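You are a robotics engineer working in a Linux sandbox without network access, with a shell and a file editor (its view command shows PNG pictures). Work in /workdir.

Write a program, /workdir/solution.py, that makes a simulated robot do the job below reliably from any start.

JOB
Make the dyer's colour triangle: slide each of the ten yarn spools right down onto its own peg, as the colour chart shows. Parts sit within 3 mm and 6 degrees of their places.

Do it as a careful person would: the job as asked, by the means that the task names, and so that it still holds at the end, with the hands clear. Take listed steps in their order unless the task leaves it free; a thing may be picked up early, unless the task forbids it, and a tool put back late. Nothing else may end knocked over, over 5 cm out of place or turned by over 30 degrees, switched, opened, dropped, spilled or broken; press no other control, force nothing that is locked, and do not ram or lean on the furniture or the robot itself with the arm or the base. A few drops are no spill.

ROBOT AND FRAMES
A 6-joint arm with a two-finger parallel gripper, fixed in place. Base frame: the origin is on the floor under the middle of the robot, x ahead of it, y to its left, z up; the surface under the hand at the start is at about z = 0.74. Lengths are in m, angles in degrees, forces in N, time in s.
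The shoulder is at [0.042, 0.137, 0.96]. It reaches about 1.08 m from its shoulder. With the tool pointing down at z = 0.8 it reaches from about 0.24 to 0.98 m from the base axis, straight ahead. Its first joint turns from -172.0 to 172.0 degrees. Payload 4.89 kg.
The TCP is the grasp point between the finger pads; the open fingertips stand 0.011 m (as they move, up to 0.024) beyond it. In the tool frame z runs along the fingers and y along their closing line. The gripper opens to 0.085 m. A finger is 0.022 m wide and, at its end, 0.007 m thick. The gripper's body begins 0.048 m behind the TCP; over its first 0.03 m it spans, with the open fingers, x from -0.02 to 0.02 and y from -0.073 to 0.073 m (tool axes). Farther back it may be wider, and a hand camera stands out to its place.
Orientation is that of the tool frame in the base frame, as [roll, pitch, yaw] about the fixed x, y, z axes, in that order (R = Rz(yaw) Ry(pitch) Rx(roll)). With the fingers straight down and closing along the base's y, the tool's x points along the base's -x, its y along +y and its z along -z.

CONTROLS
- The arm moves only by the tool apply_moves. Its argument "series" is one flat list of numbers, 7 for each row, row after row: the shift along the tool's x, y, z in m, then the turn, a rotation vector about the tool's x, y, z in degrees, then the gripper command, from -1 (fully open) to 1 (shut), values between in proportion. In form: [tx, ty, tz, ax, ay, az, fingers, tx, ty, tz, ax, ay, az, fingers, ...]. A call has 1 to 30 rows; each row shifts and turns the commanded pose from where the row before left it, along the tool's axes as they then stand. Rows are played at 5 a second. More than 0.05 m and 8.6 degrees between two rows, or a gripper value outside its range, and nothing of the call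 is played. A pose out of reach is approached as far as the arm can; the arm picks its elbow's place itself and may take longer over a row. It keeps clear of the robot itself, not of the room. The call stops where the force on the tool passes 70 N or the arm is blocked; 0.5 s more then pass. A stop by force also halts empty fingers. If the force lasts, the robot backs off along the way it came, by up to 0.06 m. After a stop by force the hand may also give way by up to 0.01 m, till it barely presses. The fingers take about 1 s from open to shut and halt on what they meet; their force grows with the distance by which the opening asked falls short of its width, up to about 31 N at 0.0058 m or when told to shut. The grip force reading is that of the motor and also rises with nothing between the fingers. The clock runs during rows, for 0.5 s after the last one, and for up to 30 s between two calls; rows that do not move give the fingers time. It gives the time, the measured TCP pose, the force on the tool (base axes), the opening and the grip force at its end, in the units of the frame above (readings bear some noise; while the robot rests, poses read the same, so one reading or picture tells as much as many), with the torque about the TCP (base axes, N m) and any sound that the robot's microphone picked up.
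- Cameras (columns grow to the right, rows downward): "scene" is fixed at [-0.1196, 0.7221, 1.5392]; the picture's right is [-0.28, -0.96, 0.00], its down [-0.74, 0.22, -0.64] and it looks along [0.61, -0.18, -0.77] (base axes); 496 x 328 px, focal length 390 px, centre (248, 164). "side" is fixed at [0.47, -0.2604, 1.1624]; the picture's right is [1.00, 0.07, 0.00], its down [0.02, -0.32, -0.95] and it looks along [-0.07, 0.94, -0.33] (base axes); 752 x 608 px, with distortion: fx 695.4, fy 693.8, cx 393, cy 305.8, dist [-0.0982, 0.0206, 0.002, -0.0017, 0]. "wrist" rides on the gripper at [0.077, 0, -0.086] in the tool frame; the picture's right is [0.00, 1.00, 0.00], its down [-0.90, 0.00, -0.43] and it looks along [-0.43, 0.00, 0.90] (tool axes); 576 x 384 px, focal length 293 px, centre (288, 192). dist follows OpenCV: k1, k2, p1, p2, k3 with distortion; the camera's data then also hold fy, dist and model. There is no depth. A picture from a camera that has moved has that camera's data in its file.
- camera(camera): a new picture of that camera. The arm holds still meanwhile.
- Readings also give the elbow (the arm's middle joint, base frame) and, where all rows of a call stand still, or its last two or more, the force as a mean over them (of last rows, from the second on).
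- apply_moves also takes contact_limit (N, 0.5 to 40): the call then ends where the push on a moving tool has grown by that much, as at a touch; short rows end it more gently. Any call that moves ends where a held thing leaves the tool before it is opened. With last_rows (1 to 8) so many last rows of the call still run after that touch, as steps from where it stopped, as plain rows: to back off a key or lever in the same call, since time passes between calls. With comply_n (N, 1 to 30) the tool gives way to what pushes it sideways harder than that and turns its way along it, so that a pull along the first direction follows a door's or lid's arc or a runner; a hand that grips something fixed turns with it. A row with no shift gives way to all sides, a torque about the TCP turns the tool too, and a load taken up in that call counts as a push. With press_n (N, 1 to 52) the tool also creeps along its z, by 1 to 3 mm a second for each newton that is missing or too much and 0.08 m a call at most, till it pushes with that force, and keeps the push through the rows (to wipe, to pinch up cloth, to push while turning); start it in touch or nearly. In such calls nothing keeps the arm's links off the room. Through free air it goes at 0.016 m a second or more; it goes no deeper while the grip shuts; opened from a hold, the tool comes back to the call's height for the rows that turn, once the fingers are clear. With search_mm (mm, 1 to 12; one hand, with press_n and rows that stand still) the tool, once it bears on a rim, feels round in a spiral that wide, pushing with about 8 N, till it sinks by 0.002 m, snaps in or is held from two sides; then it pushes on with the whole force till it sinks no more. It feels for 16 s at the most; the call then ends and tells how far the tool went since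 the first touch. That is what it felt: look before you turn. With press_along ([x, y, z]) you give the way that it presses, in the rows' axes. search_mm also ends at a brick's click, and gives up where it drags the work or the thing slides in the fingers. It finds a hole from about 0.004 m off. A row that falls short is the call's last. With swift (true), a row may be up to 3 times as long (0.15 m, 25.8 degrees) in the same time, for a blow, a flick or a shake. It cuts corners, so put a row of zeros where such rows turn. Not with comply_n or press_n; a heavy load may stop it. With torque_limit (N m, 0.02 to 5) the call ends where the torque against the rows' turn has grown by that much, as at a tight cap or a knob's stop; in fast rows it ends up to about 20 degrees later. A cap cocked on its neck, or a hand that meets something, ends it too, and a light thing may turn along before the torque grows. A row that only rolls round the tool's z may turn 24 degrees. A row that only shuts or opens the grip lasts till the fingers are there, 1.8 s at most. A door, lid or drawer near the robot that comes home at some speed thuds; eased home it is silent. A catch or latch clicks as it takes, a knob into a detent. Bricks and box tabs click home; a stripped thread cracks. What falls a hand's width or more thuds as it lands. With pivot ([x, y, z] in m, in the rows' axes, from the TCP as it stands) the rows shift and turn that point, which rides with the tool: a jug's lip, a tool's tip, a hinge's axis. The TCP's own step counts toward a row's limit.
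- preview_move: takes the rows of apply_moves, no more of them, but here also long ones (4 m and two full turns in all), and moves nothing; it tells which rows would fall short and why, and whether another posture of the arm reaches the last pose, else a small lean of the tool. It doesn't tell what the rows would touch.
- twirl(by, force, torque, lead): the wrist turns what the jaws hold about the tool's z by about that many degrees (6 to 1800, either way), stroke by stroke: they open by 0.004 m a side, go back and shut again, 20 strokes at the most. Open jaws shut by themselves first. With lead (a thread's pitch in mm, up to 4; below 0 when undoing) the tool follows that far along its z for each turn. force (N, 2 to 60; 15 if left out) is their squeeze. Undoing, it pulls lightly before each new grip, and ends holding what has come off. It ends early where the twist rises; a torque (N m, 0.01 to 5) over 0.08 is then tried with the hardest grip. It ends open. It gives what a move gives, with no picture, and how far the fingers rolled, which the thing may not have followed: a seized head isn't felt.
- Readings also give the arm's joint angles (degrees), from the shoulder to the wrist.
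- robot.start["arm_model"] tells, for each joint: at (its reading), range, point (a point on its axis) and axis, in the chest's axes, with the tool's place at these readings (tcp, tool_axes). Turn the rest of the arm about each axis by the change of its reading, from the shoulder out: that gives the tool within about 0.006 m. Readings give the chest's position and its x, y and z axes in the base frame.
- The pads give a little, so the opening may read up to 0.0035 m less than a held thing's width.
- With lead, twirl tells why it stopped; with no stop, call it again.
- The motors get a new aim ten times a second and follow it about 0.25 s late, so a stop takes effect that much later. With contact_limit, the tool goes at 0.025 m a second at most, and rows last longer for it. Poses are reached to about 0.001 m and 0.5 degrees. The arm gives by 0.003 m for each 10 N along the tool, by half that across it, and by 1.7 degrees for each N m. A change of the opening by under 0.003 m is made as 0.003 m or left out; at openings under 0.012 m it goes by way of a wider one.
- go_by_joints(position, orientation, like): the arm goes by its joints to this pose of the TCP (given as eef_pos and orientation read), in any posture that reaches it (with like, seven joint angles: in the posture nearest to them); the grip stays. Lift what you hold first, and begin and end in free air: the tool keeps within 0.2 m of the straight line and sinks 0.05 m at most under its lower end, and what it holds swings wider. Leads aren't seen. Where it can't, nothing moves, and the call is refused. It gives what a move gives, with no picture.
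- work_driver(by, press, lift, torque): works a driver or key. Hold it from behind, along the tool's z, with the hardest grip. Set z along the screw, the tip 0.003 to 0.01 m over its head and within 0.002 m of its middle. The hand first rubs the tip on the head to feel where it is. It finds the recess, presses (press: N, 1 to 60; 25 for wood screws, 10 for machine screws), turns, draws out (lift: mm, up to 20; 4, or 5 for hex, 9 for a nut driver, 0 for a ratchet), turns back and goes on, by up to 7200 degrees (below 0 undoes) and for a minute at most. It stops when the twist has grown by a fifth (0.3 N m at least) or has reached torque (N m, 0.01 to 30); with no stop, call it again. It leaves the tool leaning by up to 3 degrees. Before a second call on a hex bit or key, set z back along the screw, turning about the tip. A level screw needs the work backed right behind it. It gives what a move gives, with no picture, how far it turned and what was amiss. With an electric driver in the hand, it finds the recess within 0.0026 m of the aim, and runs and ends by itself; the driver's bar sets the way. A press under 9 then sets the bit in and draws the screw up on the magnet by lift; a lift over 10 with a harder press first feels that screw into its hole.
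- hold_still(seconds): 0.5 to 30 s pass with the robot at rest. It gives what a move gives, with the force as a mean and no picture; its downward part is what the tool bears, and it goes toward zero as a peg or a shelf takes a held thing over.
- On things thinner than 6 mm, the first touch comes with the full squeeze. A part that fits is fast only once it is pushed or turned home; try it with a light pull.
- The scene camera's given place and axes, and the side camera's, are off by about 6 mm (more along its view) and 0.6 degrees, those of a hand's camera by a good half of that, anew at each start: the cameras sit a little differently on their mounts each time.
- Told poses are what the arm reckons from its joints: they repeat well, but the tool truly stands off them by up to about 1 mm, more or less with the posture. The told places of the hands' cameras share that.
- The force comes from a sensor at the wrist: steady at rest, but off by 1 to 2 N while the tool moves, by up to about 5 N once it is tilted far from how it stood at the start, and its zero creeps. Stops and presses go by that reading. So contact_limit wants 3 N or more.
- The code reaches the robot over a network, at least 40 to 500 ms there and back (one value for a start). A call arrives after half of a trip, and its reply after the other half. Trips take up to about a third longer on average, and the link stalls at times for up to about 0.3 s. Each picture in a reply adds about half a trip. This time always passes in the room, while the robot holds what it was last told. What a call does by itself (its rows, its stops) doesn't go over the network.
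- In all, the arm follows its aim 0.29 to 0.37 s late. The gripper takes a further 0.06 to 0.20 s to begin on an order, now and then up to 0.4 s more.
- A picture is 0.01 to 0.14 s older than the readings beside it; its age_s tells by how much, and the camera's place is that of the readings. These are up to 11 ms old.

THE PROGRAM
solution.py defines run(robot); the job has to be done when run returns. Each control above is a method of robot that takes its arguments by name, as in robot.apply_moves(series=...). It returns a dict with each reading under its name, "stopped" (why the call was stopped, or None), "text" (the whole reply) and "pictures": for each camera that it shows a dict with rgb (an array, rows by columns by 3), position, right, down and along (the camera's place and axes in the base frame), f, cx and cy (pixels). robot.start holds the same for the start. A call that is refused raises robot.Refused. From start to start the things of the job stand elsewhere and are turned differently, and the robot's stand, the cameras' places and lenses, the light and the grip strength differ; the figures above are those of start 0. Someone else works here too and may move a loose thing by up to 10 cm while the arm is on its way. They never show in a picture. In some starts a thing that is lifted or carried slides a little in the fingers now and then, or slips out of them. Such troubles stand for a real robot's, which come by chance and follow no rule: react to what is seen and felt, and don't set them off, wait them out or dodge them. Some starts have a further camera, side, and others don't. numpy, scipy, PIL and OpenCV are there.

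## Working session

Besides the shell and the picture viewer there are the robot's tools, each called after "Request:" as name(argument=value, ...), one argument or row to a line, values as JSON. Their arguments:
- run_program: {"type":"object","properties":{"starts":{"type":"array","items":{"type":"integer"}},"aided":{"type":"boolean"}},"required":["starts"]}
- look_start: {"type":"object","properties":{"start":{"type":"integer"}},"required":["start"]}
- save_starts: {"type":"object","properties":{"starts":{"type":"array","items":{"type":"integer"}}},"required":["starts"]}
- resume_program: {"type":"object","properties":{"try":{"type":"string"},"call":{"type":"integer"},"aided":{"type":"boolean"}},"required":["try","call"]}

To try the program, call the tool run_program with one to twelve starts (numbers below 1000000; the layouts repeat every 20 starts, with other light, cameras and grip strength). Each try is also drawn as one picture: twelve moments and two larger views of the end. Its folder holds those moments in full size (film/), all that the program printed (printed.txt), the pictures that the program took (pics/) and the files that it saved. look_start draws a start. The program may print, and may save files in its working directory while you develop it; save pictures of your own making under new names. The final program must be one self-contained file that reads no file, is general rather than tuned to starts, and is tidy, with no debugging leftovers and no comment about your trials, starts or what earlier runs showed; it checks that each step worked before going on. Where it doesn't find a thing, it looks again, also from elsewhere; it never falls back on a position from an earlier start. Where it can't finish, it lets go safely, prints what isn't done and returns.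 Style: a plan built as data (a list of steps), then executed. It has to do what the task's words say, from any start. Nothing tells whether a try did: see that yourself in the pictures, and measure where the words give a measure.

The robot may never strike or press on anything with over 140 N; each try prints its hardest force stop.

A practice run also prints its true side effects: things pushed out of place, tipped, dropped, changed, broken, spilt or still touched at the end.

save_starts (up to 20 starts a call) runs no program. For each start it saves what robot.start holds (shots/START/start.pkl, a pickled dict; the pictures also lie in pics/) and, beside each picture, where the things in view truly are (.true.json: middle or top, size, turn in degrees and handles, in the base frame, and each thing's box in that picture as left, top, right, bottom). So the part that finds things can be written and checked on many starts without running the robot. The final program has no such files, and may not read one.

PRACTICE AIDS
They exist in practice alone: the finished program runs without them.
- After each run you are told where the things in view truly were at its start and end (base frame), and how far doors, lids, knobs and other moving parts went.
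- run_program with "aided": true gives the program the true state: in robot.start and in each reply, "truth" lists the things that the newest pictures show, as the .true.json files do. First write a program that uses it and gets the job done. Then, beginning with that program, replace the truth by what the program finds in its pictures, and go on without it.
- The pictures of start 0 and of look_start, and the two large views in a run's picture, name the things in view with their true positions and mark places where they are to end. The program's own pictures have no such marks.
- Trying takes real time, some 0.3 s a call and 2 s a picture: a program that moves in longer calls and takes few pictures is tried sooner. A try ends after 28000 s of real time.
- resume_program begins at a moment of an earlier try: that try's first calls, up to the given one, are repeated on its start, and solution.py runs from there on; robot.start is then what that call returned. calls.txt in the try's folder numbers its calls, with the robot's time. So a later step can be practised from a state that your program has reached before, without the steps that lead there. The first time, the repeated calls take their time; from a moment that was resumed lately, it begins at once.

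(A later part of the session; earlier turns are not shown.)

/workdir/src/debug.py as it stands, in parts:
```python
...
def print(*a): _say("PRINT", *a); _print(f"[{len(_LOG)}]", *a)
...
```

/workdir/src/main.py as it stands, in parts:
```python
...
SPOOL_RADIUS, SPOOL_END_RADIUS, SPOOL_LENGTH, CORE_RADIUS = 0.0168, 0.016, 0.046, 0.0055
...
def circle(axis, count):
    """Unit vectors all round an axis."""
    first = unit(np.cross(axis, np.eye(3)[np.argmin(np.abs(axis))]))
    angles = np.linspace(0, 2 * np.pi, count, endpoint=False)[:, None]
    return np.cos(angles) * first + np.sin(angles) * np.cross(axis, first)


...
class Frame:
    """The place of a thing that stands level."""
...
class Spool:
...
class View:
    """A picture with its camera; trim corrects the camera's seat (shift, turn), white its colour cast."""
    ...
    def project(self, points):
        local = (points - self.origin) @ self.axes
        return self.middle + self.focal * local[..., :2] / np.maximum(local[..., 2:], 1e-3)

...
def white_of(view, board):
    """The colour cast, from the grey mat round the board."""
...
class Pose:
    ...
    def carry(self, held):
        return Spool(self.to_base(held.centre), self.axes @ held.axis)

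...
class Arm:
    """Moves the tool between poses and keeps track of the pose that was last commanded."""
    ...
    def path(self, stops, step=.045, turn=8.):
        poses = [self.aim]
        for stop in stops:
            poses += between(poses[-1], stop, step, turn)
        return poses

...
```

```bash
cd /workdir; sed -n 900,1400p src/main.py
```

```text
                score, guess = board_guesses(view, place[2], place, .5, .006)[0]
                if score < .6:
                    break
                place = guess.origin
        raise Trouble("the peg board was not found")

    def calibrate(self, first, board):
        """Finds the wrist camera's true seat from views of the board from several sides."""
        z = TABLE_Z + MAT_THICKNESS + BOARD_THICKNESS
        nothing = np.zeros(first.pale.shape, bool)
        sightings = [(first, board, nothing)]
        for turn, tilt in ((-90, 0), (0, 20), (90, 0), (0, -20)):
            view = self.look_from_high(np.r_[board.x, board.y, z], turn, .33, tilt)
            if view:
                seen, agreement = fit_board(view, board, nothing, (12, 9, 6, 4, 2), 100)
                if agreement > .5:
                    sightings.append((view, seen, nothing))
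        if len(sightings) < 4:
            raise Trouble("the board was not seen from enough sides")
        trim, board, disagreement = fit_trim(sightings, z)
        if disagreement > .0025:
            raise Trouble("the views of the board disagree")
        self.trim, self.world.board = trim, board

    def move_board(self, board):
        """Enters the board's new place; the spools on it go along."""
        old = self.world.board
        for colour, spool in self.world.spools.items():
            if spool.axis[2] > .995 and abs(spool.foot[2] - old.z) < .002:
                self.world.spools[colour] = standing(board.to_base(old.to_local(spool.foot)))
        self.world.board = board

    def track_board(self, view):
        """Refines the board's place in a close picture; False if it is not where it was."""
        hidden = self.world.hidden(view)
        if self.held:
            hidden |= view.silhouette(self.arm.pose.carry(self.held).hull(), 6)
        board, agreement = fit_board(view, self.world.board, hidden)
        if agreement > .7:
            self.move_board(board)
        return agreement > .7

    def survey(self):
        """Looks over the whole work place: the board, the mat, the chart and the spools."""
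        world = self.world
        for turn in (0, 50, -50):
            view = self.look_from_high(world.board.origin, turn)
            board = view and self.board_in(view, world.board.origin)
            if board:
                break
        else:
            raise Trouble("the peg board is not in view")
        self.move_board(board)
        world.mat = world.mat or find_mat(view, board)
        discs, chart = find_chart(view, board, world.levels[2])
        if discs < 4.5 and not world.chart:
            scene = View(self.robot.camera(camera="scene")["pictures"]["scene"], white=self.white)
            discs, chart = find_chart(scene, board, world.levels[2])
        if discs >= 4.5:
            world.chart = chart
        self.note_all(view)

    def note_all(self, view):
        """Enters the upright spools of a picture from high above, and looks for the others by their yarn."""
        world = self.world
        seen = world.note_cores(view, self.holding)
        for colour in COLOURS:
            if colour in seen or colour == self.holding or world.seated(colour):
                continue
            spool = self.spot(view, colour)
            if spool:
                world.spools[colour] = spool

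    # ---- finding one spool

    def spot(self, view, colour):
        """A spool of this colour that rests on its side or end anywhere in one picture, or None."""
        unknown = self.world.lookalikes(view, colour)
        best, best_overlap = None, .55
        for point in yarn_patches(view, colour, unknown, self.world.levels[1] + SPOOL_RADIUS):
            if np.linalg.norm(point - self.world.board.origin) > .8:
                continue
            z = self.world.floor(point) + SPOOL_RADIUS
            point = view.on_level(view.project(point), z)
            outline = Outline(view, colour, unknown, point)
            guesses = [np.r_[point[:2], angle] for angle in range(0, 180, 30)]
            spool, overlap = fit_outlines([outline], guesses, lambda q: loose_spool([*q[:2], z, q[2], 0]), (.004, .004, 15))
            if overlap > best_overlap:
                best, best_overlap = spool, overlap
        return best

    def search(self, colour):
        """Looks for a spool from high above, then from all round the work place."""
        world = self.world
        world.spools.pop(colour, None)
        self.survey()
        places = [world.mat.to_base(offset) for offset in ((.35, 0), (-.35, 0))]
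        places += [place - .22 * unit(world.mat.origin * [1, 1, 0]) for place in places + [world.mat.origin]]
        looks = [(world.board.origin, 45, .33), (world.board.origin, -45, .33)] + [(place, 0, .45) for place in places]
        for place, turn, distance in looks:
            if colour in world.spools:
                return
            view = self.look_from_high(place, turn, distance)
            if view:
                self.note_all(view)
        if colour not in world.spools:
            raise Trouble(f"the {colour} spool was not found")

    def measure_loose(self, colour, first, guess):
        """Measures a spool that lies or leans, by its outline from three sides."""
        views = [first] + [self.look_at(guess.centre, .21, 23, turn) for turn in (-55, 55)]
        outlines = [Outline(view, colour, self.world.lookalikes(view, colour), guess.centre) for view in views]
        guesses = [np.r_[guess.centre + UP * up, bearing(guess.axis) + turn, rise] for up in (0, .012)
                   for turn in range(0, 360, 45) for rise in (0, 35, 70)]
        spool, overlap = fit_outlines(outlines, guesses, loose_spool, (.003, .003, .003, 10, 10))
        return spool if overlap > .75 else None

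    # ---- taking hold

    def grasps(self, colour, spool):
        """Poses that take the spool with room round the hand, best first."""
        lean = np.degrees(np.arccos(min(1., spool.axis[2])))
        if lean < 4:
            options = [(Pose(spool.top - UP * GRIP_DEPTH, heading), abs(heading - bearing(spool.centre)) / 90)
                       for heading in self.headings(spool.centre, 150)]
        else:
            options = []
            for heading in (bearing(spool.axis), bearing(spool.axis) + 180):
                along = np.degrees(np.arctan2(spool.axis @ level(heading), spool.axis[2]))
                for tilt in (along, -40, -36, -20, 0, 20, 40, 50, 54):
                    pose = Pose(spool.centre, heading, tilt)
                    after = tilt_to_stand(pose.take(spool))
                    reach_in = -.012 if abs(after) < 20 else -.006
                    pose = posed(np.array([0, 0, -reach_in]), spool.centre, heading, tilt)
                    lowest = self.world.floor_gap(pose.to_base(hand_points(2 * SPOOL_RADIUS)))
                    cost = 0 if abs(after) < 20 else 3 if TILT_RANGE[0] <= after <= TILT_RANGE[1] else 9
                    if TILT_RANGE[0] <= tilt <= TILT_RANGE[1] and lowest > -.008:
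                        options.append((pose.raised(max(0, .003 - lowest)), cost + abs(tilt) / 60))
        ranked = []
        for pose, cost in options:
            for opening in (OPENING, OPENING - .008):
                room = self.world.room(pose, opening, colour)
                if room > 0 and abs(wrap(pose.heading - bearing(pose.position))) < 160:
                    ranked.append((cost + 600 * max(0, .008 - room) + 100 * (OPENING - opening), pose, opening))
        return [(pose, opening) for _, pose, opening in sorted(ranked, key=lambda entry: entry[0])]

    def hover(self, colour, spool):
        """Brings the open hand over the best grasp; returns that grasp."""
        self.world.spools[colour] = spool
        for grasp, opening in self.grasps(colour, spool)[:8]:
            self.arm.opening = opening
            above = grasp.raised(max(.05, self.world.board.z + .096 - grasp.position[2]))
            stops = self.route(above)
            if stops and self.arm.reaches(stops + [grasp]):
                self.go(*stops)
                return grasp
        raise Trouble(f"there is no room to take the {colour} spool")

    def approach(self, colour):
        """Measures the spool from close by and ends over it: (spool, grasp), or None if it sits on its peg."""
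        world = self.world
        for _ in range(4):
            if colour not in world.spools:
                self.search(colour)
            first = self.look_at(world.spools[colour].centre, .22, 14)
            if colour in world.note_cores(first):
                if world.seated(colour):
                    return None
                rough = world.spools[colour]
                grasp = self.hover(colour, rough)
                second = self.look()
                if colour not in world.note_cores(second):
                    continue
                top, miss = crossing([first, second], [rough.top, world.spools[colour].top])
                if miss > .002 or np.linalg.norm(top - rough.top) > .025:
                    continue
                if np.abs(top[2] - SPOOL_LENGTH - world.levels).min() < .003:
                    floor = world.levels[np.argmin(np.abs(top[2] - SPOOL_LENGTH - world.levels))]
                    spool = standing(second.on_level(second.project(top), floor + SPOOL_LENGTH) - UP * SPOOL_LENGTH)
                    return spool, replace(grasp, position=spool.top - UP * GRIP_DEPTH)
                guess = Spool(top - UP * SPOOL_LENGTH / 2, level(0))
            else:
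                guess = self.spot(first, colour)
            spool = guess and self.measure_loose(colour, first, guess)
            if spool:
                grasp = self.hover(colour, spool)
                view = self.look()
                if Outline(view, colour, world.lookalikes(view, colour), spool.centre).overlap(spool) > .55:
                    return spool, grasp
            world.spools.pop(colour, None)
        raise Trouble(f"the {colour} spool could not be measured")

    def take(self, colour, spool, grasp):
        """Goes down round the spool and shuts the fingers."""
        self.world.spools[colour] = spool
        above = replace(grasp, position=np.r_[grasp.position[:2], self.arm.aim.position[2]])
        self.go(above, grasp.raised(.04))
        if not self.arm.go(grasp, contact_limit=5):
            self.arm.go(above)
            raise Trouble(f"the fingers met something at the {colour} spool")
        opening = self.arm.opening
        self.arm.set_fingers(0)
        if not self.arm.holds:
            self.arm.set_fingers(opening)
            self.arm.go(above)
            raise Trouble(f"the fingers missed the {colour} spool")
        held = self.arm.pose.take(spool)
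        self.holding, self.held = colour, Spool(held.centre * [1, 0, 1], unit(held.axis * [1, 0, 1]))
        del self.world.spools[colour]

    def let_go(self):
        """Opens the fingers where the spool stands and lifts the hand off it."""
        colour, spool = self.holding, self.arm.pose.carry(self.held)
        self.holding = self.held = None
        self.world.spools[colour] = spool
        roomy = self.world.room(self.arm.aim, OPENING, colour) > .003
        self.arm.set_fingers(OPENING if roomy else OPENING - .008)
        self.go(self.arm.aim.raised(.063))

    # ---- setting down and threading

    def measure_held(self, view):
        """Measures how the spool sits in the fingers; False if that can't be made out."""
        pose, colour = self.arm.pose, self.holding
        held, clear = fit_gripped(view, pose, self.held)
        if not clear:
            outline = Outline(view, colour, self.world.lookalikes(view, colour), pose.carry(self.held).centre)
            guesses = [(x, z, .03 * np.radians(swing)) for x in (-.005, 0, .005) for z in (.006, .012, .018, .024)
                       for swing in range(-30, 31, 15)]
            spool, overlap = fit_outlines([outline], guesses, lambda q: pose.carry(gripped_spool([q[0], 0, *q[1:]])),
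                                          (.002, .002, .003))
            if overlap < .7:
                return False
            self.held = pose.take(spool)
            held, clear = fit_gripped(view, pose, self.held)
        if clear:
            self.held = held
        return clear

    def set_down(self):
        """Puts the held spool on a free part of the mat: upright if the hand can lean so far, else on its side."""
        world, held = self.world, self.held
        tilt = tilt_to_stand(held)
        upright = TILT_RANGE[0] - 4 <= tilt <= TILT_RANGE[1] + 4
        tilt = np.clip(tilt, *TILT_RANGE) if upright else tilt - 90 * np.sign(tilt)
        rest = SPOOL_LENGTH / 2 if upright else SPOOL_RADIUS
        spots = [world.mat.to_base([x, y, rest]) for x in np.arange(-.3, .301, .03) for y in np.arange(-.12, .121, .03)]
        spots = [spot for spot in spots if world.gap(spot[None]) > .05
                 and outside(BOARD_OUTLINE, world.board.to_local(spot)) > .05]
        spots.sort(key=lambda spot: np.linalg.norm(spot - self.arm.aim.position))

        def places():
            for margin in (.02, .008):
                for spot in spots:
                    for heading in self.headings(spot, 150, 30):
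                        pose = posed(held.centre, spot, heading, tilt)
                        again = posed(np.array([0, 0, .006]), spot + UP * .002, heading, 50)
                        if (world.room(pose.raised(.002), OPENING) > margin
                                and (upright or world.room(again, OPENING) > margin)):
                            yield pose.raised(.015)
        self.travel(islice(places(), 20), lambda goal: [goal.raised(-.015)])
        self.arm.go(self.arm.aim.raised(-.025), contact_limit=4)
        self.check_grip()
        self.let_go()

    def over_peg(self, colour, heading, height, ahead=0.):
        """The pose that holds the spool upright with its foot so high over the board at its peg."""
        foot = peg_foot(self.world.board, colour) + UP * height + level(heading) * ahead
        return posed(self.held.foot, foot, heading, tilt_to_stand(self.held))

    def thread(self, colour):
        """Slides the held spool down its peg; False if it has to be taken afresh."""
        world = self.world
        for attempt in range(5):
            if abs(tilt_to_stand(self.held)) > 22:
                return False
            headings = self.headings(peg_foot(world.board, colour))
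            rooms = {heading: world.room(self.over_peg(colour, heading, 0), OPENING) for heading in headings}
            headings = sorted((heading for heading in headings if rooms[heading] > 0), key=lambda h: -min(rooms[h], .005))
            if not headings:
                return False
            heading = self.travel(self.over_peg(colour, heading, .062, .02) for heading in headings).heading
            view = self.look()
            world.note_cores(view, colour)
            measured = self.measure_held(view)
            if not self.track_board(view):
                self.survey()
                continue
            if not measured or abs(tilt_to_stand(self.held)) > 22:
                return False
            self.go(self.over_peg(colour, heading, .062), self.over_peg(colour, heading, PEG_HEIGHT + .008))
            for _ in range(3):
                view, planned = self.look(), self.arm.aim
                if not (self.measure_held(view) and self.track_board(view)):
                    break
                wanted = self.over_peg(colour, heading, PEG_HEIGHT + .008)
                if np.linalg.norm(wanted.position - planned.position) < .002:
                    if self.slide_down(colour, heading, attempt > 0):
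                        return True
                    break
                self.go(wanted)
            self.go(self.arm.aim.raised(max(.005, world.board.z + .062 - self.arm.pose.carry(self.held).foot[2])))
        return False

    def slide_down(self, colour, heading, feel):
        """Lowers the spool from just over its peg until it stands on the board."""
        def height():
            self.check_grip()
            return self.arm.pose.carry(self.held).foot[2] - self.world.board.z
        self.arm.go(self.over_peg(colour, heading, PEG_HEIGHT + .005), self.over_peg(colour, heading, -.005), contact_limit=6)
        if feel and height() > PEG_HEIGHT - .006:
            self.arm.feel_in()
        if .003 < height() < PEG_HEIGHT - .006:
            self.arm.go(self.arm.aim.raised(-height() - .004), contact_limit=12)
        return height() < .003

    # ---- the steps of the plan

    def place(self, colour):
        """Brings one spool onto its peg."""
        for _ in range(5):
            for other, spool in list(self.world.spools.items()):
                off_peg = np.linalg.norm((spool.centre - peg_foot(self.world.board, colour))[:2])
                if other != colour and off_peg < .048 and (found := self.approach(other)):
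                    self.take(other, *found)
                    self.set_down()
            found = self.approach(colour)
            if not found:
                return
            self.take(colour, *found)
            if self.thread(colour):
                self.let_go()
                if colour in self.world.note_cores(self.look()) and self.world.seated(colour):
                    return
            else:
                self.set_down()
        raise Trouble(f"the {colour} spool does not go onto its peg")

    def inspect(self):
        """The colours that two slanting pictures do not both show right down on their pegs."""
        self.survey()
        good = dict.fromkeys(COLOURS, 0)
        for turn in (-40, 40, 0):
            view = self.look_at(self.world.board.origin, .3, 22, turn)
            self.track_board(view)
            for colour in self.world.note_cores(view):
                good[colour] += self.world.seated(colour)
            if min(good.values()) >= 2:
                break
        return [colour for colour in COLOURS if good[colour] < 2]

    def recover(self):
        """After trouble: frees the hand and takes a fresh look."""
        if self.holding:
            self.set_down()
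        self.arm.opening = OPENING
        if self.world.board:
            self.survey()

    def withdraw(self):
        if self.holding:
            self.arm.go(self.arm.aim.raised(-.3), contact_limit=4)
            self.holding = self.held = None
            self.arm.set_fingers(OPENING)
        self.arm.go(self.arm.aim.raised(max(0, TABLE_Z + .3 - self.arm.aim.position[2])))


def attempt(dyer, action, arguments, tries=4):
    """Runs one step, with a fresh look after each trouble: (whether it worked, its result)."""
    for count in range(tries):
        try:
            if count:
                dyer.recover()
            return True, getattr(dyer, action)(*arguments)
        except (Trouble, dyer.robot.Refused) as trouble:
            print(f"{' '.join((action, *arguments))}: {trouble}")
    return False, None


def placing_steps(world, colours):
    """Upright spools first, and of these the ones for the far pegs first; then a last look."""
    def rank(colour):
        upright = colour in world.spools and world.spools[colour].axis[2] > .99
        return not upright, -np.linalg.norm(peg_foot(world.board, colour)[:2])
    return [("place", colour) for colour in sorted(colours, key=rank)] + [("inspect",)]


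def run(robot):
    dyer = Dyer(robot)
    plan = [("find_board",), ("survey",)]
    undone, rounds = list(COLOURS), 3
    while plan:
        action, *arguments = plan.pop(0)
        worked, result = attempt(dyer, action, arguments)
        if action == "inspect" and worked:
            undone = result
        if action == "find_board" and not worked:
            break
        if not plan and undone and rounds and dyer.world.mat:
            plan, rounds = placing_steps(dyer.world, undone), rounds - 1
    dyer.withdraw()
    print(f"Not done: {', '.join(undone)} not seen on their pegs." if undone else "All ten spools sit on their pegs.")
```

```bash
cd /workdir; ls runs runs/007_start0 | head -40; head -c 14000 runs/007_start0/log.txt
```

```text
runs:
002_start4
003_start2
006_start2
007_start0
007_start3

runs/007_start0:
calls.txt
film
film.png
log.pkl
log.txt
pics
printed.txt
solution.py
[3] fit_board ([485.9, 572.8, 768.8], (315.1), 0.93)
[6] fit_board ([482.3, 574.4, 769.4], (315.15), 0.97)
[7] preview would fall short: row 4 (row 4: joint 3 at its end (1 is at the shoulder); short by 0.005 m and 4.0 degrees; no clear posture reaches the last pose from here; i
[10] fit_board ([486.4, 574.6, 769.2], (315.11), 0.98)
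[11] preview would fall short: row 1 (row 1: joint 3 at its end (1 is at the shoulder); short by 0.019 m and 0.0 degrees; another posture of the arm reaches the last pose)
[14] fit_board ([486.5, 576.7, 769.5], (315.03), 0.98)
[17] fit_board ([485.2, 572.7, 768.3], (315.11), 0.98)
[17] fit_trim (5, [1.2, -1.2, 2.7], [-0.16, 0.16, 0.22], [484.6, 575.6, 766.4], (314.93), 0.3)
[20] fit_board ([484.4, 575.5, 766.4], (314.96), 0.91)
[20] find_mat ([501.4, 589.5, 748.4], (135.25))
[20] find_chart (9.0, [619.4, 710.5, 739.4], 316)
[20] survey []
[26] crossing ([666.8, 347.1, 791.6], 0.2)
[26] approach ('yellow', (([665.6, 346.5, 771.4], [0.0, 0.0, 1.0]), 0, 0), 'true', ([0.665, 0.346, 0.772], 0, -3.0))
[31] PRINT place yellow: the fingers missed the yellow spool
[34] fit_board ([484.9, 575.6, 766.4], (314.95), 0.91)
[34] find_chart (8.1, [619.9, 710.6, 739.4], 316)
[34] survey []
[40] crossing ([625.4, 384.5, 794.3], 0.0)
[40] approach ('yellow', (([625.4, 384.5, 771.4], [0.0, 0.0, 1.0]), 0, 0), 'true', ([0.625, 0.384, 0.772], 0, -7.0))
[43] take ('yellow', ([0.1, -0.0, 11.9], 0.1), 0.0324, 55.6)
[46] fit_gripped (([-2.9, -1.1, 15.7], -3.7), True)
[46] measure_held (True, ([-2.9, -1.1, 15.7], -3.7), 'true', ([0.7, -0.5, 10.8], 0))
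[46] fit_board ([484.2, 575.8, 765.8], (314.94), 0.87)
[48] fit_gripped (([-3.6, -0.6, 16.8], -3.2), True)
[48] measure_held (True, ([-3.6, -0.6, 16.8], -3.2), 'true', ([1.0, -0.3, 12.1], 4))
[48] fit_board ([484.2, 575.8, 765.8], (314.94), 0.99)
[49] slide_down ('yellow', False, 'foot', [-0.5, -0.6, 31.4], [0.3, 0.1, 1.6], 'BAD')
[53] fit_gripped (([-1.2, -0.6, 14.9], -4.9), True)
[53] measure_held (True, ([-1.2, -0.6, 14.9], -4.9), 'true', ([0.7, -0.3, 11.1], 3))
[53] fit_board ([484.1, 575.7, 765.9], (314.96), 0.92)
[55] fit_gripped (([-3.7, -1.0, 16.8], -3.2), True)
[55] measure_held (True, ([-3.7, -1.0, 16.8], -3.2), 'true', ([0.6, -0.0, 11.4], 5))
[55] fit_board ([484.5, 575.5, 766.0], (314.93), 0.99)
[57] fit_gripped (([-3.8, -0.9, 17.0], -3.4), True)
[57] measure_held (True, ([-3.8, -0.9, 17.0], -3.4), 'true', ([0.8, -0.3, 11.6], 3))
[57] fit_board ([484.3, 575.5, 766.0], (314.98), 0.99)
[59] STOP stopped in row 5: it sank and bears again, or is held from two sides; the commanded pose is now the measured one [0.5626, 0.6542, 0.8016] 0.0324
[59] slide_down ('yellow', True, 'foot', [2.9, 2.5, -4.2], [0.9, -0.1, 2.9], '')
[68] crossing ([231.0, 763.6, 794.7], 0.1)
[68] approach ('gold', (([231.2, 763.9, 771.0], [0.0, 0.0, 1.0]), 0, 0), 'true', ([0.231, 0.764, 0.772], 0, 96.0))
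[71] take ('gold', ([-0.3, 0.0, 12.5], -0.1), 0.0339, 92.0)
[73] STOP stopped in row 4: the held thing left the tool; the commanded pose is now the measured one [0.3068, 0.7338, 0.8621] 0.0
[73] PRINT place gold: the gold spool left the fingers
[76] fit_board ([485.3, 575.4, 766.0], (314.89), 0.91)
[76] find_chart (8.1, [620.3, 710.4, 739.0], 316)
[76] survey []
[82] crossing ([231.5, 763.2, 797.8], 0.2)
[88] fit_outlines (3, ([232.2, 764.7, 768.2], [-0.01, -0.0, 1.0]), 0.93)
[91] approach ('gold', (([232.2, 764.7, 768.2], [-0.01, -0.0, 1.0]), 0, 0), 'true', ([0.231, 0.765, 0.772], 0, 109.0))
[94] take ('gold', ([-0.2, -0.0, 11.5], 0.3), 0.0324, 119.9)
[97] fit_gripped (([3.5, -0.3, 3.3], 7.1), False)
[97] fit_outlines (1, ([515.9, 654.4, 849.3], [-0.0, -0.0, 1.0]), 0.93)
[97] fit_gripped (([-4.0, -0.6, 12.1], -3.2), True)
[97] measure_held (True, ([-4.0, -0.6, 12.1], -3.2), 'true', ([0.4, -0.6, 6.6], 1))
[97] fit_board ([484.7, 575.5, 766.1], (314.9), 0.98)
[99] fit_gripped (([-4.0, -0.4, 12.7], -3.1), True)
[99] measure_held (True, ([-4.0, -0.4, 12.7], -3.1), 'true', ([0.5, -0.1, 8.2], 3))
[99] fit_board ([484.7, 575.6, 766.1], (314.91), 0.99)
[100] slide_down ('gold', False, 'foot', [-0.1, -0.5, 32.0], [0.3, 0.0, 1.4], 'BAD')
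[104] fit_gripped (([-3.7, -0.5, 12.9], -3.0), True)
[104] measure_held (True, ([-3.7, -0.5, 12.9], -3.0), 'true', ([0.8, -0.0, 7.8], 3))
[104] fit_board ([484.6, 575.5, 765.9], (314.88), 0.98)
[106] fit_gripped (([-3.7, -0.2, 12.5], -3.1), True)
[106] measure_held (True, ([-3.7, -0.2, 12.5], -3.1), 'true', ([0.3, 0.1, 8.1], 3))
[106] fit_board ([484.6, 575.5, 766.1], (314.91), 0.98)
[108] STOP stopped in row 5: it sank and bears again, or is held from two sides; the commanded pose is now the measured one [0.5009, 0.6373, 0.7981] 0.0324
[108] slide_down ('gold', True, 'foot', [1.9, 2.5, -3.4], [0.6, 0.5, 2.8], '')
[117] crossing ([703.5, 475.3, 794.0], 0.0)
[117] approach ('green', (([703.5, 475.3, 771.1], [0.0, 0.0, 1.0]), 0, 0), 'true', ([0.703, 0.475, 0.772], 0, 65.0))
[120] take ('green', ([0.1, -0.0, 11.6], -0.0), 0.0331, 154.2)
[123] fit_gripped (([-3.4, -0.5, 14.9], -2.7), True)
[123] measure_held (True, ([-3.4, -0.5, 14.9], -2.7), 'true', ([0.9, 0.0, 10.6], 0))
[123] fit_board ([484.8, 575.3, 766.1], (314.84), 0.98)
[125] fit_gripped (([-3.4, -0.4, 15.4], -2.9), True)
[125] measure_held (True, ([-3.4, -0.4, 15.4], -2.9), 'true', ([0.9, -0.1, 10.8], 3))
[125] fit_board ([484.7, 575.4, 766.1], (314.84), 0.98)
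[126] slide_down ('green', False, 'foot', [-0.0, 0.1, 31.9], [-0.8, -0.5, 1.8], 'BAD')
[130] fit_gripped (([-3.8, -0.7, 15.5], -2.6), True)
[130] measure_held (True, ([-3.8, -0.7, 15.5], -2.6), 'true', ([0.5, 0.1, 10.9], 3))
[130] fit_board ([485.0, 575.5, 766.1], (314.84), 0.97)
[132] fit_gripped (([-3.2, -0.8, 15.2], -2.8), True)
[132] measure_held (True, ([-3.2, -0.8, 15.2], -2.8), 'true', ([0.4, -0.2, 10.3], 3))
[132] fit_board ([484.9, 575.3, 766.1], (314.8), 0.97)
[134] STOP stopped in row 5: it sank and bears again, or is held from two sides; the commanded pose is now the measured one [0.546, 0.5921, 0.801] 0.0331
[134] slide_down ('green', True, 'foot', [1.8, 2.1, -3.2], [-0.4, -0.1, 2.4], '')
[138] preview would fall short: row 2 (row 2: joint 3 at its end (1 is at the shoulder); short by 0.052 m and 3.0 degrees; no clear posture reaches the last pose from here; i
[139] preview would fall short: row 2 (row 2: joint 3 at its end (1 is at the shoulder); short by 0.046 m and 1.0 degrees; no clear posture reaches the last pose from here; i
[140] preview would fall short: row 2 (row 2: joint 3 at its end (1 is at the shoulder); short by 0.049 m and 7.0 degrees; no clear posture reaches the last pose from here; i
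[141] preview would fall short: row 2 (row 2: joint 3 at its end (1 is at the shoulder); short by 0.033 m and 4.0 degrees; no clear posture reaches the last pose from here; i
[142] preview would fall short: row 2 (row 2: joint 3 at its end (1 is at the shoulder); short by 0.038 m and 9.0 degrees; no clear posture reaches the last pose from here; i
[143] preview would fall short: row 2 (row 2: joint 3 at its end (1 is at the shoulder); short by 0.052 m and 3.0 degrees; no clear posture reaches the last pose from here; i
[144] preview would fall short: row 2 (row 2: joint 3 at its end (1 is at the shoulder); short by 0.05 m and 1.0 degrees; no clear posture reaches the last pose from here; it
[145] preview would fall short: row 2 (row 2: joint 3 at its end (1 is at the shoulder); short by 0.051 m and 7.0 degrees; no clear posture reaches the last pose from here; i
[146] preview would fall short: row 2 (row 2: joint 3 at its end (1 is at the shoulder); short by 0.046 m and 6.0 degrees; no clear posture reaches the last pose from here; i
[147] preview would fall short: row 2 (row 2: joint 3 at its end (1 is at the shoulder); short by 0.046 m and 11.0 degrees; no clear posture reaches the last pose from here; 
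[148] preview would fall short: row 2 (row 2: joint 3 at its end (1 is at the shoulder); short by 0.066 m and 3.0 degrees; no clear posture reaches the last pose from here; i
[149] preview would fall short: row 2 (row 2: joint 3 at its end (1 is at the shoulder); short by 0.068 m and 2.0 degrees; no clear posture reaches the last pose from here; i
[150] preview would fall short: row 2 (row 2: joint 3 at its end (1 is at the shoulder); short by 0.066 m and 9.0 degrees; no clear posture reaches the last pose from here; i
[151] preview would fall short: row 2 (row 2: joint 3 at its end (1 is at the shoulder); short by 0.076 m and 8.0 degrees; no clear posture reaches the last pose from here; i
[152] preview would fall short: row 2 (row 2: joint 3 at its end (1 is at the shoulder); short by 0.071 m and 16.0 degrees; no clear posture reaches the last pose from here; 
[153] preview would fall short: row 2, 3 (row 2: joint 3 at its end (1 is at the shoulder); short by 0.056 m and 3.0 degrees; no clear posture reaches the last pose from here
[154] preview would fall short: row 2, 3 (row 2: joint 3 at its end (1 is at the shoulder); short by 0.049 m and 1.0 degrees; no clear posture reaches the last pose from here
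[155] preview would fall short: row 2, 3 (row 2: joint 3 at its end (1 is at the shoulder); short by 0.053 m and 7.0 degrees; no clear posture reaches the last pose from here
[156] preview would fall short: row 2, 3 (row 2: joint 3 at its end (1 is at the shoulder); short by 0.03 m and 4.0 degrees; no clear posture reaches the last pose from here;
[157] preview would fall short: row 2, 3 (row 2: joint 3 at its end (1 is at the shoulder); short by 0.036 m and 8.0 degrees; no clear posture reaches the last pose from here
[157] PRINT place orange: no clear way there
[160] fit_board ([484.9, 575.0, 766.0], (314.8), 0.9)
[160] find_chart (8.1, [619.9, 710.0, 739.0], 316)
[160] survey []
[161] preview would fall short: row 2 (row 2: joint 3 at its end (1 is at the shoulder); short by 0.066 m and 3.0 degrees; no clear posture reaches the last pose from here; i
[162] preview would fall short: row 2 (row 2: joint 3 at its end (1 is at the shoulder); short by 0.063 m and 2.0 degrees; no clear posture reaches the last pose from here; i
[163] preview would fall short: row 2 (row 2: joint 3 at its end (1 is at the shoulder); short by 0.066 m and 7.0 degrees; no clear posture reaches the last pose from here; i
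[164] preview would fall short: row 2 (row 2: joint 3 at its end (1 is at the shoulder); short by 0.043 m and 4.0 degrees; no clear posture reaches the last pose from here; i
[165] preview would fall short: row 2 (row 2: joint 3 at its end (1 is at the shoulder); short by 0.051 m and 9.0 degrees; no clear posture reaches the last pose from here; i
[166] preview would fall short: row 2 (row 2: joint 3 at its end (1 is at the shoulder); short by 0.07 m and 3.0 degrees; no clear posture reaches the last pose from here; it
[167] preview would fall short: row 2 (row 2: joint 3 at its end (1 is at the shoulder); short by 0.068 m and 3.0 degrees; no clear posture reaches the last pose from here; i
[168] preview would fall short: row 2 (row 2: joint 3 at its end (1 is at the shoulder); short by 0.068 m and 8.0 degrees; no clear posture reaches the last pose from here; i
[169] preview would fall short: row 2 (row 2: joint 3 at its end (1 is at the shoulder); short by 0.06 m and 7.0 degrees; no clear posture reaches the last pose from here; it
[170] preview would fall short: row 2 (row 2: joint 3 at its end (1 is at the shoulder); short by 0.063 m and 13.0 degrees; no clear posture reaches the last pose from here; 
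[171] preview would fall short: row 2 (row 2: joint 3 at its end (1 is at the shoulder); short by 0.081 m and 4.0 degrees; no clear posture reaches the last pose from here; i
[172] preview would fall short: row 2 (row 2: joint 3 at its end (1 is at the shoulder); short by 0.085 m and 4.0 degrees; no clear posture reaches the last pose from here; i
[173] preview would fall short: row 2 (row 2: joint 3 at its end (1 is at the shoulder); short by 0.083 m and 12.0 degrees; no clear posture reaches the last pose from here; 
[174] preview would fall short: row 2 (row 2: joint 3 at its end (1 is at the shoulder); short by 0.093 m and 12.0 degrees; no clear posture reaches the last pose from here; 
[175] preview would fall short: row 2 (row 2: joint 3 at its end (1 is at the shoulder); short by 0.089 m and 20.0 degrees; no clear posture reaches the last pose from here; 
[176] preview would fall short: row 2, 3 (row 2: joint 3 at its end (1 is at the shoulder); short by 0.077 m and 3.0 degrees; no clear posture reaches the last pose from here
[177] preview would fall short: row 2, 3 (row 2: joint 3 at its end (1 is at the shoulder); short by 0.067 m and 2.0 degrees; no clear posture reaches the last pose from here
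[178] preview would fall short: row 2, 3 (row 2: joint 3 at its end (1 is at the shoulder); short by 0.071 m and 7.0 degrees; no clear posture reaches the last pose from here
[179] preview would fall short: row 2, 3 (row 2: joint 3 at its end (1 is at the shoulder); short by 0.041 m and 4.0 degrees; no clear posture reaches the last pose from here
[180] preview would fall short: row 2, 3 (row 2: joint 3 at its end (1 is at the shoulder); short by 0.047 m and 8.0 degrees; no clear posture reaches the last pose from here
[180] PRINT place orange: no clear way there
[183] fit_board ([485.2, 575.1, 766.0], (314.81), 0.89)
[183] find_chart (8.2, [620.2, 710.1, 739.0], 316)
[183] survey []
[184] preview would fall short: row 2 (row 2: joint 3 at its end (1 is at the shoulder); short by 0.071 m and 3.0 degrees; no clear posture reaches the last pose from here; i
[185] preview would fall short: row 2 (row 2: joint 3 at its end (1 is at the shoulder); short by 0.063 m and 2.0 degrees; no clear posture reaches the last pose from here; i
[186] preview would fall short: row 2 (row 2: joint 3 at its end (1 is at the shoulder); short by 0.066 m and 7.0 degrees; no clear posture reaches the last pose from here; i
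[187] preview would fall short: row 2 (row 2: joint 3 at its end
```

```bash
cd /workdir; awk -F'[][]' '$2>=340 && $2<=400' runs/007_start0/log.txt | cut -c1-200; echo ------; awk -F'[][]' '$2>=215 && $2<=270' runs/007_start3/log.txt | cut -c1-200; nproc; free -g
```

```text
[342] fit_gripped (([-2.9, -0.8, 15.1], -1.9), True)
[342] measure_held (True, ([-2.9, -0.8, 15.1], -1.9), 'true', ([0.9, -0.3, 11.4], 0))
[342] fit_board ([485.1, 575.4, 766.0], (314.89), 0.92)
[344] fit_gripped (([-2.8, -1.0, 15.3], -1.9), True)
[344] measure_held (True, ([-2.8, -1.0, 15.3], -1.9), 'true', ([0.9, -0.5, 11.0], 1))
[344] fit_board ([485.5, 575.4, 766.0], (314.84), 1.0)
[345] slide_down ('purple', False, 'foot', [-0.1, -0.8, 32.7], [1.0, 0.2, 2.6], 'BAD')
[349] fit_gripped (([-3.0, -0.5, 15.2], -2.0), True)
[349] measure_held (True, ([-3.0, -0.5, 15.2], -2.0), 'true', ([0.5, 0.4, 11.5], 2))
[349] fit_board ([485.3, 575.6, 766.0], (314.85), 0.92)
[351] fit_gripped (([-3.0, -0.7, 15.1], -1.8), True)
[351] measure_held (True, ([-3.0, -0.7, 15.1], -1.8), 'true', ([1.0, -0.0, 10.6], 2))
[351] fit_board ([485.4, 575.3, 766.0], (314.88), 1.0)
[353] STOP stopped in row 5: it sank and bears again, or is held from two sides; the commanded pose is now the measured one [0.468, 0.514, 0.8013] 0.0328
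[353] slide_down ('purple', True, 'foot', [2.0, 2.4, -2.7], [0.7, 0.1, 1.9], '')
[362] crossing ([626.0, 448.7, 795.5], 0.0)
[362] approach logerr KeyError('tilt')
[365] take ('blue', ([-0.1, -0.0, 11.7], -0.0), 0.0328, 374.5)
[368] fit_gripped (([-2.1, -0.8, 13.8], -0.7), True)
[368] measure_held (True, ([-2.1, -0.8, 13.8], -0.7), 'true', ([0.9, -0.3, 11.0], 0))
[368] fit_board ([485.6, 575.9, 766.1], (314.77), 0.73)
[370] fit_gripped (([-2.5, -0.5, 14.4], -1.1), True)
[370] measure_held (True, ([-2.5, -0.5, 14.4], -1.1), 'true', ([0.8, 0.3, 11.1], 1))
[370] fit_board ([485.6, 575.8, 766.1], (314.85), 0.6)
[374] fit_gripped (([-2.2, -0.6, 13.9], -0.7), True)
[374] measure_held (True, ([-2.2, -0.6, 13.9], -0.7), 'true', ([0.5, -0.4, 10.7], 1))
[374] fit_board ([485.6, 575.7, 766.1], (314.84), 0.72)
[376] fit_gripped (([-2.1, -0.7, 13.6], -0.8), True)
[376] measure_held (True, ([-2.1, -0.7, 13.6], -0.8), 'true', ([0.5, -0.7, 10.6], 1))
[376] fit_board ([485.3, 575.6, 766.1], (315.01), 0.6)
[380] fit_gripped (([-2.3, -0.7, 13.6], -0.7), True)
[380] measure_held (True, ([-2.3, -0.7, 13.6], -0.7), 'true', ([0.8, -0.2, 11.0], 1))
[380] fit_board ([485.9, 575.7, 766.1], (314.86), 0.68)
[383] fit_board ([485.6, 575.4, 766.1], (314.87), 0.87)
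[383] find_chart (2.4, [430.6, 510.4, 739.1], 320)
[383] survey ['blue']
[386] fit_gripped (([-2.6, -0.4, 14.5], -0.9), True)
[386] measure_held (True, ([-2.6, -0.4, 14.5], -0.9), 'true', ([0.8, 0.2, 11.0], 0))
[386] fit_board ([485.5, 575.9, 766.0], (314.88), 0.71)
[388] fit_gripped (([-2.4, 0.0, 13.6], -1.0), True)
[388] measure_held (True, ([-2.4, 0.0, 13.6], -1.0), 'true', ([0.6, -0.4, 10.8], 1))
[388] fit_board ([485.4, 576.0, 766.0], (314.98), 0.6)
[392] fit_gripped (([-2.4, -0.3, 13.6], -0.7), True)
[392] measure_held (True, ([-2.4, -0.3, 13.6], -0.7), 'true', ([0.4, 0.6, 10.8], 1))
[392] fit_board ([485.7, 575.9, 766.1], (314.81), 0.72)
[394] fit_gripped (([-2.0, -0.6, 13.7], -0.9), True)
[394] measure_held (True, ([-2.0, -0.6, 13.7], -0.9), 'true', ([1.3, -0.3, 10.5], 1))
[394] fit_board ([485.1, 575.7, 766.1], (315.02), 0.6)
[400] set_down ([605.9, 440.7, 845.8], -1)
------
[216] STOP stopped in row 5: it sank and bears again, or is held from two sides; the commanded pose is now the measured one [0.5427, 0.0476, 0.8019] 0.0328
[216] slide_down ('pink', True, 'foot', [2.8, 0.9, -4.0], [0.6, -1.1, 1.3], '')
[225] crossing ([520.0, 225.8, 794.3], 0.0)
[225] approach ('purple', (([520.0, 225.8, 771.2], [0.0, 0.0, 1.0]), 0, 0), 'true', ([0.52, 0.225, 0.772], 0, 90.0))
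[228] take ('purple', ([0.4, -0.0, 11.9], -0.1), 0.0331, 312.3)
[231] fit_gripped (([-2.8, 0.8, 14.6], -1.9), True)
[231] measure_held (True, ([-2.8, 0.8, 14.6], -1.9), 'true', ([0.4, -0.7, 10.7], 0))
[231] fit_board ([599.0, 15.6, 766.3], (269.82), 0.95)
[233] fit_gripped (([-2.3, 0.9, 14.9], -2.2), True)
[233] measure_held (True, ([-2.3, 0.9, 14.9], -2.2), 'true', ([0.8, 0.1, 11.0], 2))
[233] fit_board ([599.0, 15.4, 766.3], (269.59), 0.5)
[237] fit_gripped (([-2.1, 0.8, 14.7], -1.8), True)
[237] measure_held (True, ([-2.1, 0.8, 14.7], -1.8), 'true', ([0.6, -0.6, 11.4], 2))
[237] fit_board ([599.3, 15.7, 766.2], (269.73), 0.93)
[239] fit_gripped (([-2.2, 0.7, 15.0], -2.0), True)
[239] measure_held (True, ([-2.2, 0.7, 15.0], -2.0), 'true', ([0.5, -0.1, 11.6], 2))
[239] fit_board ([599.0, 15.4, 766.2], (269.69), 0.5)
[243] fit_gripped (([-2.1, 1.1, 14.4], -1.5), True)
[243] measure_held (True, ([-2.1, 1.1, 14.4], -1.5), 'true', ([0.5, -0.0, 10.6], 2))
[243] fit_board ([599.0, 15.7, 766.1], (269.73), 0.86)
[245] fit_gripped (([-2.2, 1.0, 14.7], -1.8), True)
[245] measure_held (True, ([-2.2, 1.0, 14.7], -1.8), 'true', ([1.1, -0.1, 11.4], 1))
[245] fit_board ([599.1, 15.7, 766.1], (269.73), 0.5)
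[249] fit_gripped (([-2.3, 0.8, 14.8], -2.0), True)
[249] measure_held (True, ([-2.3, 0.8, 14.8], -2.0), 'true', ([1.0, -0.2, 11.5], 2))
[249] fit_board ([599.1, 15.8, 766.1], (269.83), 0.85)
[251] fit_gripped (([-2.7, 0.9, 15.0], -2.2), True)
[251] measure_held (True, ([-2.7, 0.9, 15.0], -2.2), 'true', ([0.5, -0.5, 10.7], 2))
[251] fit_board ([599.4, 15.6, 766.1], (269.68), 0.55)
[255] fit_gripped (([-2.1, 0.7, 15.1], -2.0), True)
[255] measure_held (True, ([-2.1, 0.7, 15.1], -2.0), 'true', ([1.2, -0.7, 10.9], 2))
[255] fit_board ([598.9, 15.6, 766.1], (269.77), 0.86)
[257] fit_gripped (([-2.6, 0.6, 14.9], -2.0), True)
[257] measure_held (True, ([-2.6, 0.6, 14.9], -2.0), 'true', ([-0.2, -0.4, 11.2], 2))
[257] fit_board ([599.1, 15.5, 766.1], (269.74), 0.5)
[263] set_down ([587.5, -164.6, 846.2], -2)
[269] crossing ([588.1, -163.9, 793.1], 0.1)
[269] approach ('purple', (([587.7, -163.8, 771.1], [0.0, 0.0, 1.0]), 0, 0), 'true', ([0.588, -0.165, 0.772], 0, 51.0))
2
               total        used        free      shared  buff/cache   available
Mem:               3           0           3           0           0           3
Swap:              0           0           0
```

```bash
cd /workdir; ls runs/007_start0/pics | head -8; ls runs/007_start0/pics | wc -l; cat runs/007_start0/pics/$(ls runs/007_start0/pics | sed -n 7p) | head -c 900; echo; head -50 runs/007_start0/calls.txt | cut -c1-150; python3 - <<'E'
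import pickle
L,S=pickle.load(open('runs/007_start0/log.pkl','rb'))
print(len(L), sum(1 for n,k,r in L if n=='camera'))
n,k,r=L[45]
print(n,k,{a:b for a,b in r.items() if a not in('truth',)})
print(r['truth'][:3])
E
```

```text
000_scene.json
000_scene.png
000_side.json
000_side.png
000_wrist.json
000_wrist.png
003_wrist.json
003_wrist.png
1654
{"position": [0.4026, 0.4936, 1.2532], "right": [-0.7714, 0.6363, 0.0018], "down": [0.5764, 0.6977, 0.4255], "along": [0.2695, 0.3294, -0.9049], "f": 292.9, "cx": 288.0, "cy": 192.0, "age_s": 0.121}
1 1.0 s preview_move
2 3.9 s apply_moves
3 4.2 s camera
4 5.4 s preview_move
5 8.8 s apply_moves
6 9.0 s camera
7 9.2 s preview_move
8 9.4 s preview_move
9 12.8 s apply_moves
10 13.1 s camera
11 13.3 s preview_move
12 13.5 s preview_move
13 16.9 s apply_moves
14 17.1 s camera
15 17.4 s preview_move
16 21.1 s apply_moves
17 21.3 s camera
18 21.7 s preview_move
19 23.5 s apply_moves
20 23.7 s camera
21 26.3 s preview_move
22 29.0 s apply_moves
23 29.1 s camera
24 29.6 s preview_move
25 31.3 s apply_moves
26 31.4 s camera
27 32.8 s apply_moves
28 35.3 s apply_moves
29 37.1 s apply_moves
30 39.0 s apply_moves
31 40.2 s apply_moves
32 40.4 s preview_move
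33 43.6 s apply_moves
34 43.8 s camera
35 45.8 s preview_move
36 48.4 s apply_moves
37 48.6 s camera
38 49.0 s preview_move
39 50.0 s apply_moves
40 50.2 s camera
41 51.6 s apply_moves
42 54.0 s apply_moves
43 55.6 s apply_moves
44 55.8 s preview_move
45 58.4 s apply_moves
46 58.7 s camera
47 60.1 s apply_moves
48 60.3 s camera
49 62.1 s apply_moves
50 63.1 s apply_moves
3244 824
camera {'camera': 'wrist'} {'stopped': None, 'text': 'taken', 'taken': '', 'pictures': {'wrist': {'position': array([0.5264, 0.6116, 0.9493]), 'right': array([-0.7569,  0.6535,  0.0028]), 'down': array([0.5917, 0.6834, 0.4277]), 'along': array([ 0.2775,  0.3254, -0.9039]), 'f': 292.9, 'cx': 288.0, 'cy': 192.0, 'age_s': 0.115}}}
[{'name': 'triangle peg board', 'centre': [0.501, 0.593, 0.776], 'size': [0.3, 0.247, 0.054], 'yaw': -45.0, 'tilt': 0, 'foot_top_z': [0.749, 0.803]}, {'name': 'yellow yarn spool', 'centre': [0.575, 0.669, 0.853], 'size': [0.034, 0.032, 0.046], 'yaw': 11.0, 'tilt': 0, 'foot_top_z': [0.83, 0.876]}, {'name': 'gold yarn spool', 'centre': [0.231, 0.764, 0.772], 'size': [0.034, 0.032, 0.046], 'yaw': 96.0, 'tilt': 0, 'foot_top_z': [0.749, 0.795]}]
```

```bash
cd /workdir; cat > tmp/rl.py <<'E'
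"""load a run: calls with pictures, poses, truth"""
import pickle, glob, json, re, sys, os
import numpy as np, cv2
sys.path.insert(0,'/workdir/src')
import main as M
from main import *
class Run:
    def __init__(s, d):
        s.d=d; s.L,s.S=pickle.load(open(d+'/log.pkl','rb'))
        files=sorted((f for f in glob.glob(d+'/pics/*.png') if int(os.path.basename(f).split('_')[0])>0), key=lambda f:int(os.path.basename(f).split('_')[0]))
        cams=[i+1 for i,(n,k,r) in enumerate(s.L) if n=='camera']
        s.file=dict(zip(cams,files))
        s.txt=open(d+'/log.txt').read().splitlines()
        s.trim=np.zeros(6); s.white=np.array([1.05,1,.95]); s.board=None
        for l in s.txt:
            m=re.match(r'\[\d+\] fit_trim (.*)',l)
            if m:
                t=eval(m.group(1)); s.trim=np.r_[np.array(t[1])/1000,np.radians(t[2])]; s.board=Frame(*np.array(t[3])/1000,t[4]); break
        c=[i for i in cams if 'wrist' in s.L[i-1][2]['pictures']][0]
        if s.board: s.white=white_of(s.view(c),s.board)
    def view(s,i):
        n,k,r=s.L[i-1]; p=dict(r['pictures'][k['camera']]); p['rgb']=cv2.imread(s.file[i])[...,::-1]
        j=json.load(open(s.file[i][:-3]+'json')); assert np.allclose(j['position'],p['position'],atol=2e-4),(i,s.file[i])
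        return View(p,s.trim if k['camera']=='wrist' else np.zeros(6),s.white)
    def reading(s,i):
        for n,k,r in s.L[i-1::-1]:
            if 'eef_pos' in r: return r
        return s.S
    def pose(s,i):
        a=Arm.__new__(Arm); a.reading=s.reading(i); return a.pose
    def truth(s,i):
        T={}
        for n,k,r in s.L[:i]:
            for t in r.get('truth') or []:
                if 'spool' in t['name'] or 'board' in t['name']: T[t['name'].split()[0]]=t
        return T
    def lines(s,key):
        for l in s.txt:
            m=re.match(r'\[(\d+)\] '+key+r' (.*)',l)
            if m:
                try: yield int(m.group(1)), eval(m.group(2))
                except Exception: yield int(m.group(1)), m.group(2)
def crop(view, centre, half, k, marks=()):
    u,v=np.int32(np.round(centre)); img=cv2.copyMakeBorder(np.uint8(view.rgb)[...,::-1],400,400,400,400,0)[v-half+400:v+half+400,u-half+400:u+half+400]
    img=cv2.resize(img,None,fx=k,fy=k,interpolation=cv2.INTER_CUBIC)
    for pts,col in marks:
        for p in pts: cv2.circle(img,tuple(int(x) for x in np.round((p-[u-half,v-half]+.5)*k-.5)),1,col,-1)
    return img
E
python3 - <<'E'
import sys; sys.path.insert(0,'/workdir/tmp')
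from rl import *
ims=[]
for d,calls in (('runs/007_start0',(46,48,123,342,368,370)),('runs/007_start3',(231,233))):
    R=Run(d)
    for i in calls:
        v=R.view(i); p=R.pose(i); h=Spool(np.array([0.0003,0,.0117]),np.array([0,0,-1.])); s=p.carry(h)
        ims.append(crop(v,v.project(s.centre),75,3,[(v.project(s.top+circle(s.axis,24)*CORE_RADIUS),(0,0,255)),(v.project(s.top+circle(s.axis,48)*.016),(0,255,0)),(v.project(s.foot+circle(s.axis,48)*.016),(255,255,0))]))
cv2.imwrite('tmp/o.png',np.vstack([np.hstack(ims[:4]),np.hstack(ims[4:])]))
E
```

```text
(no output)
```

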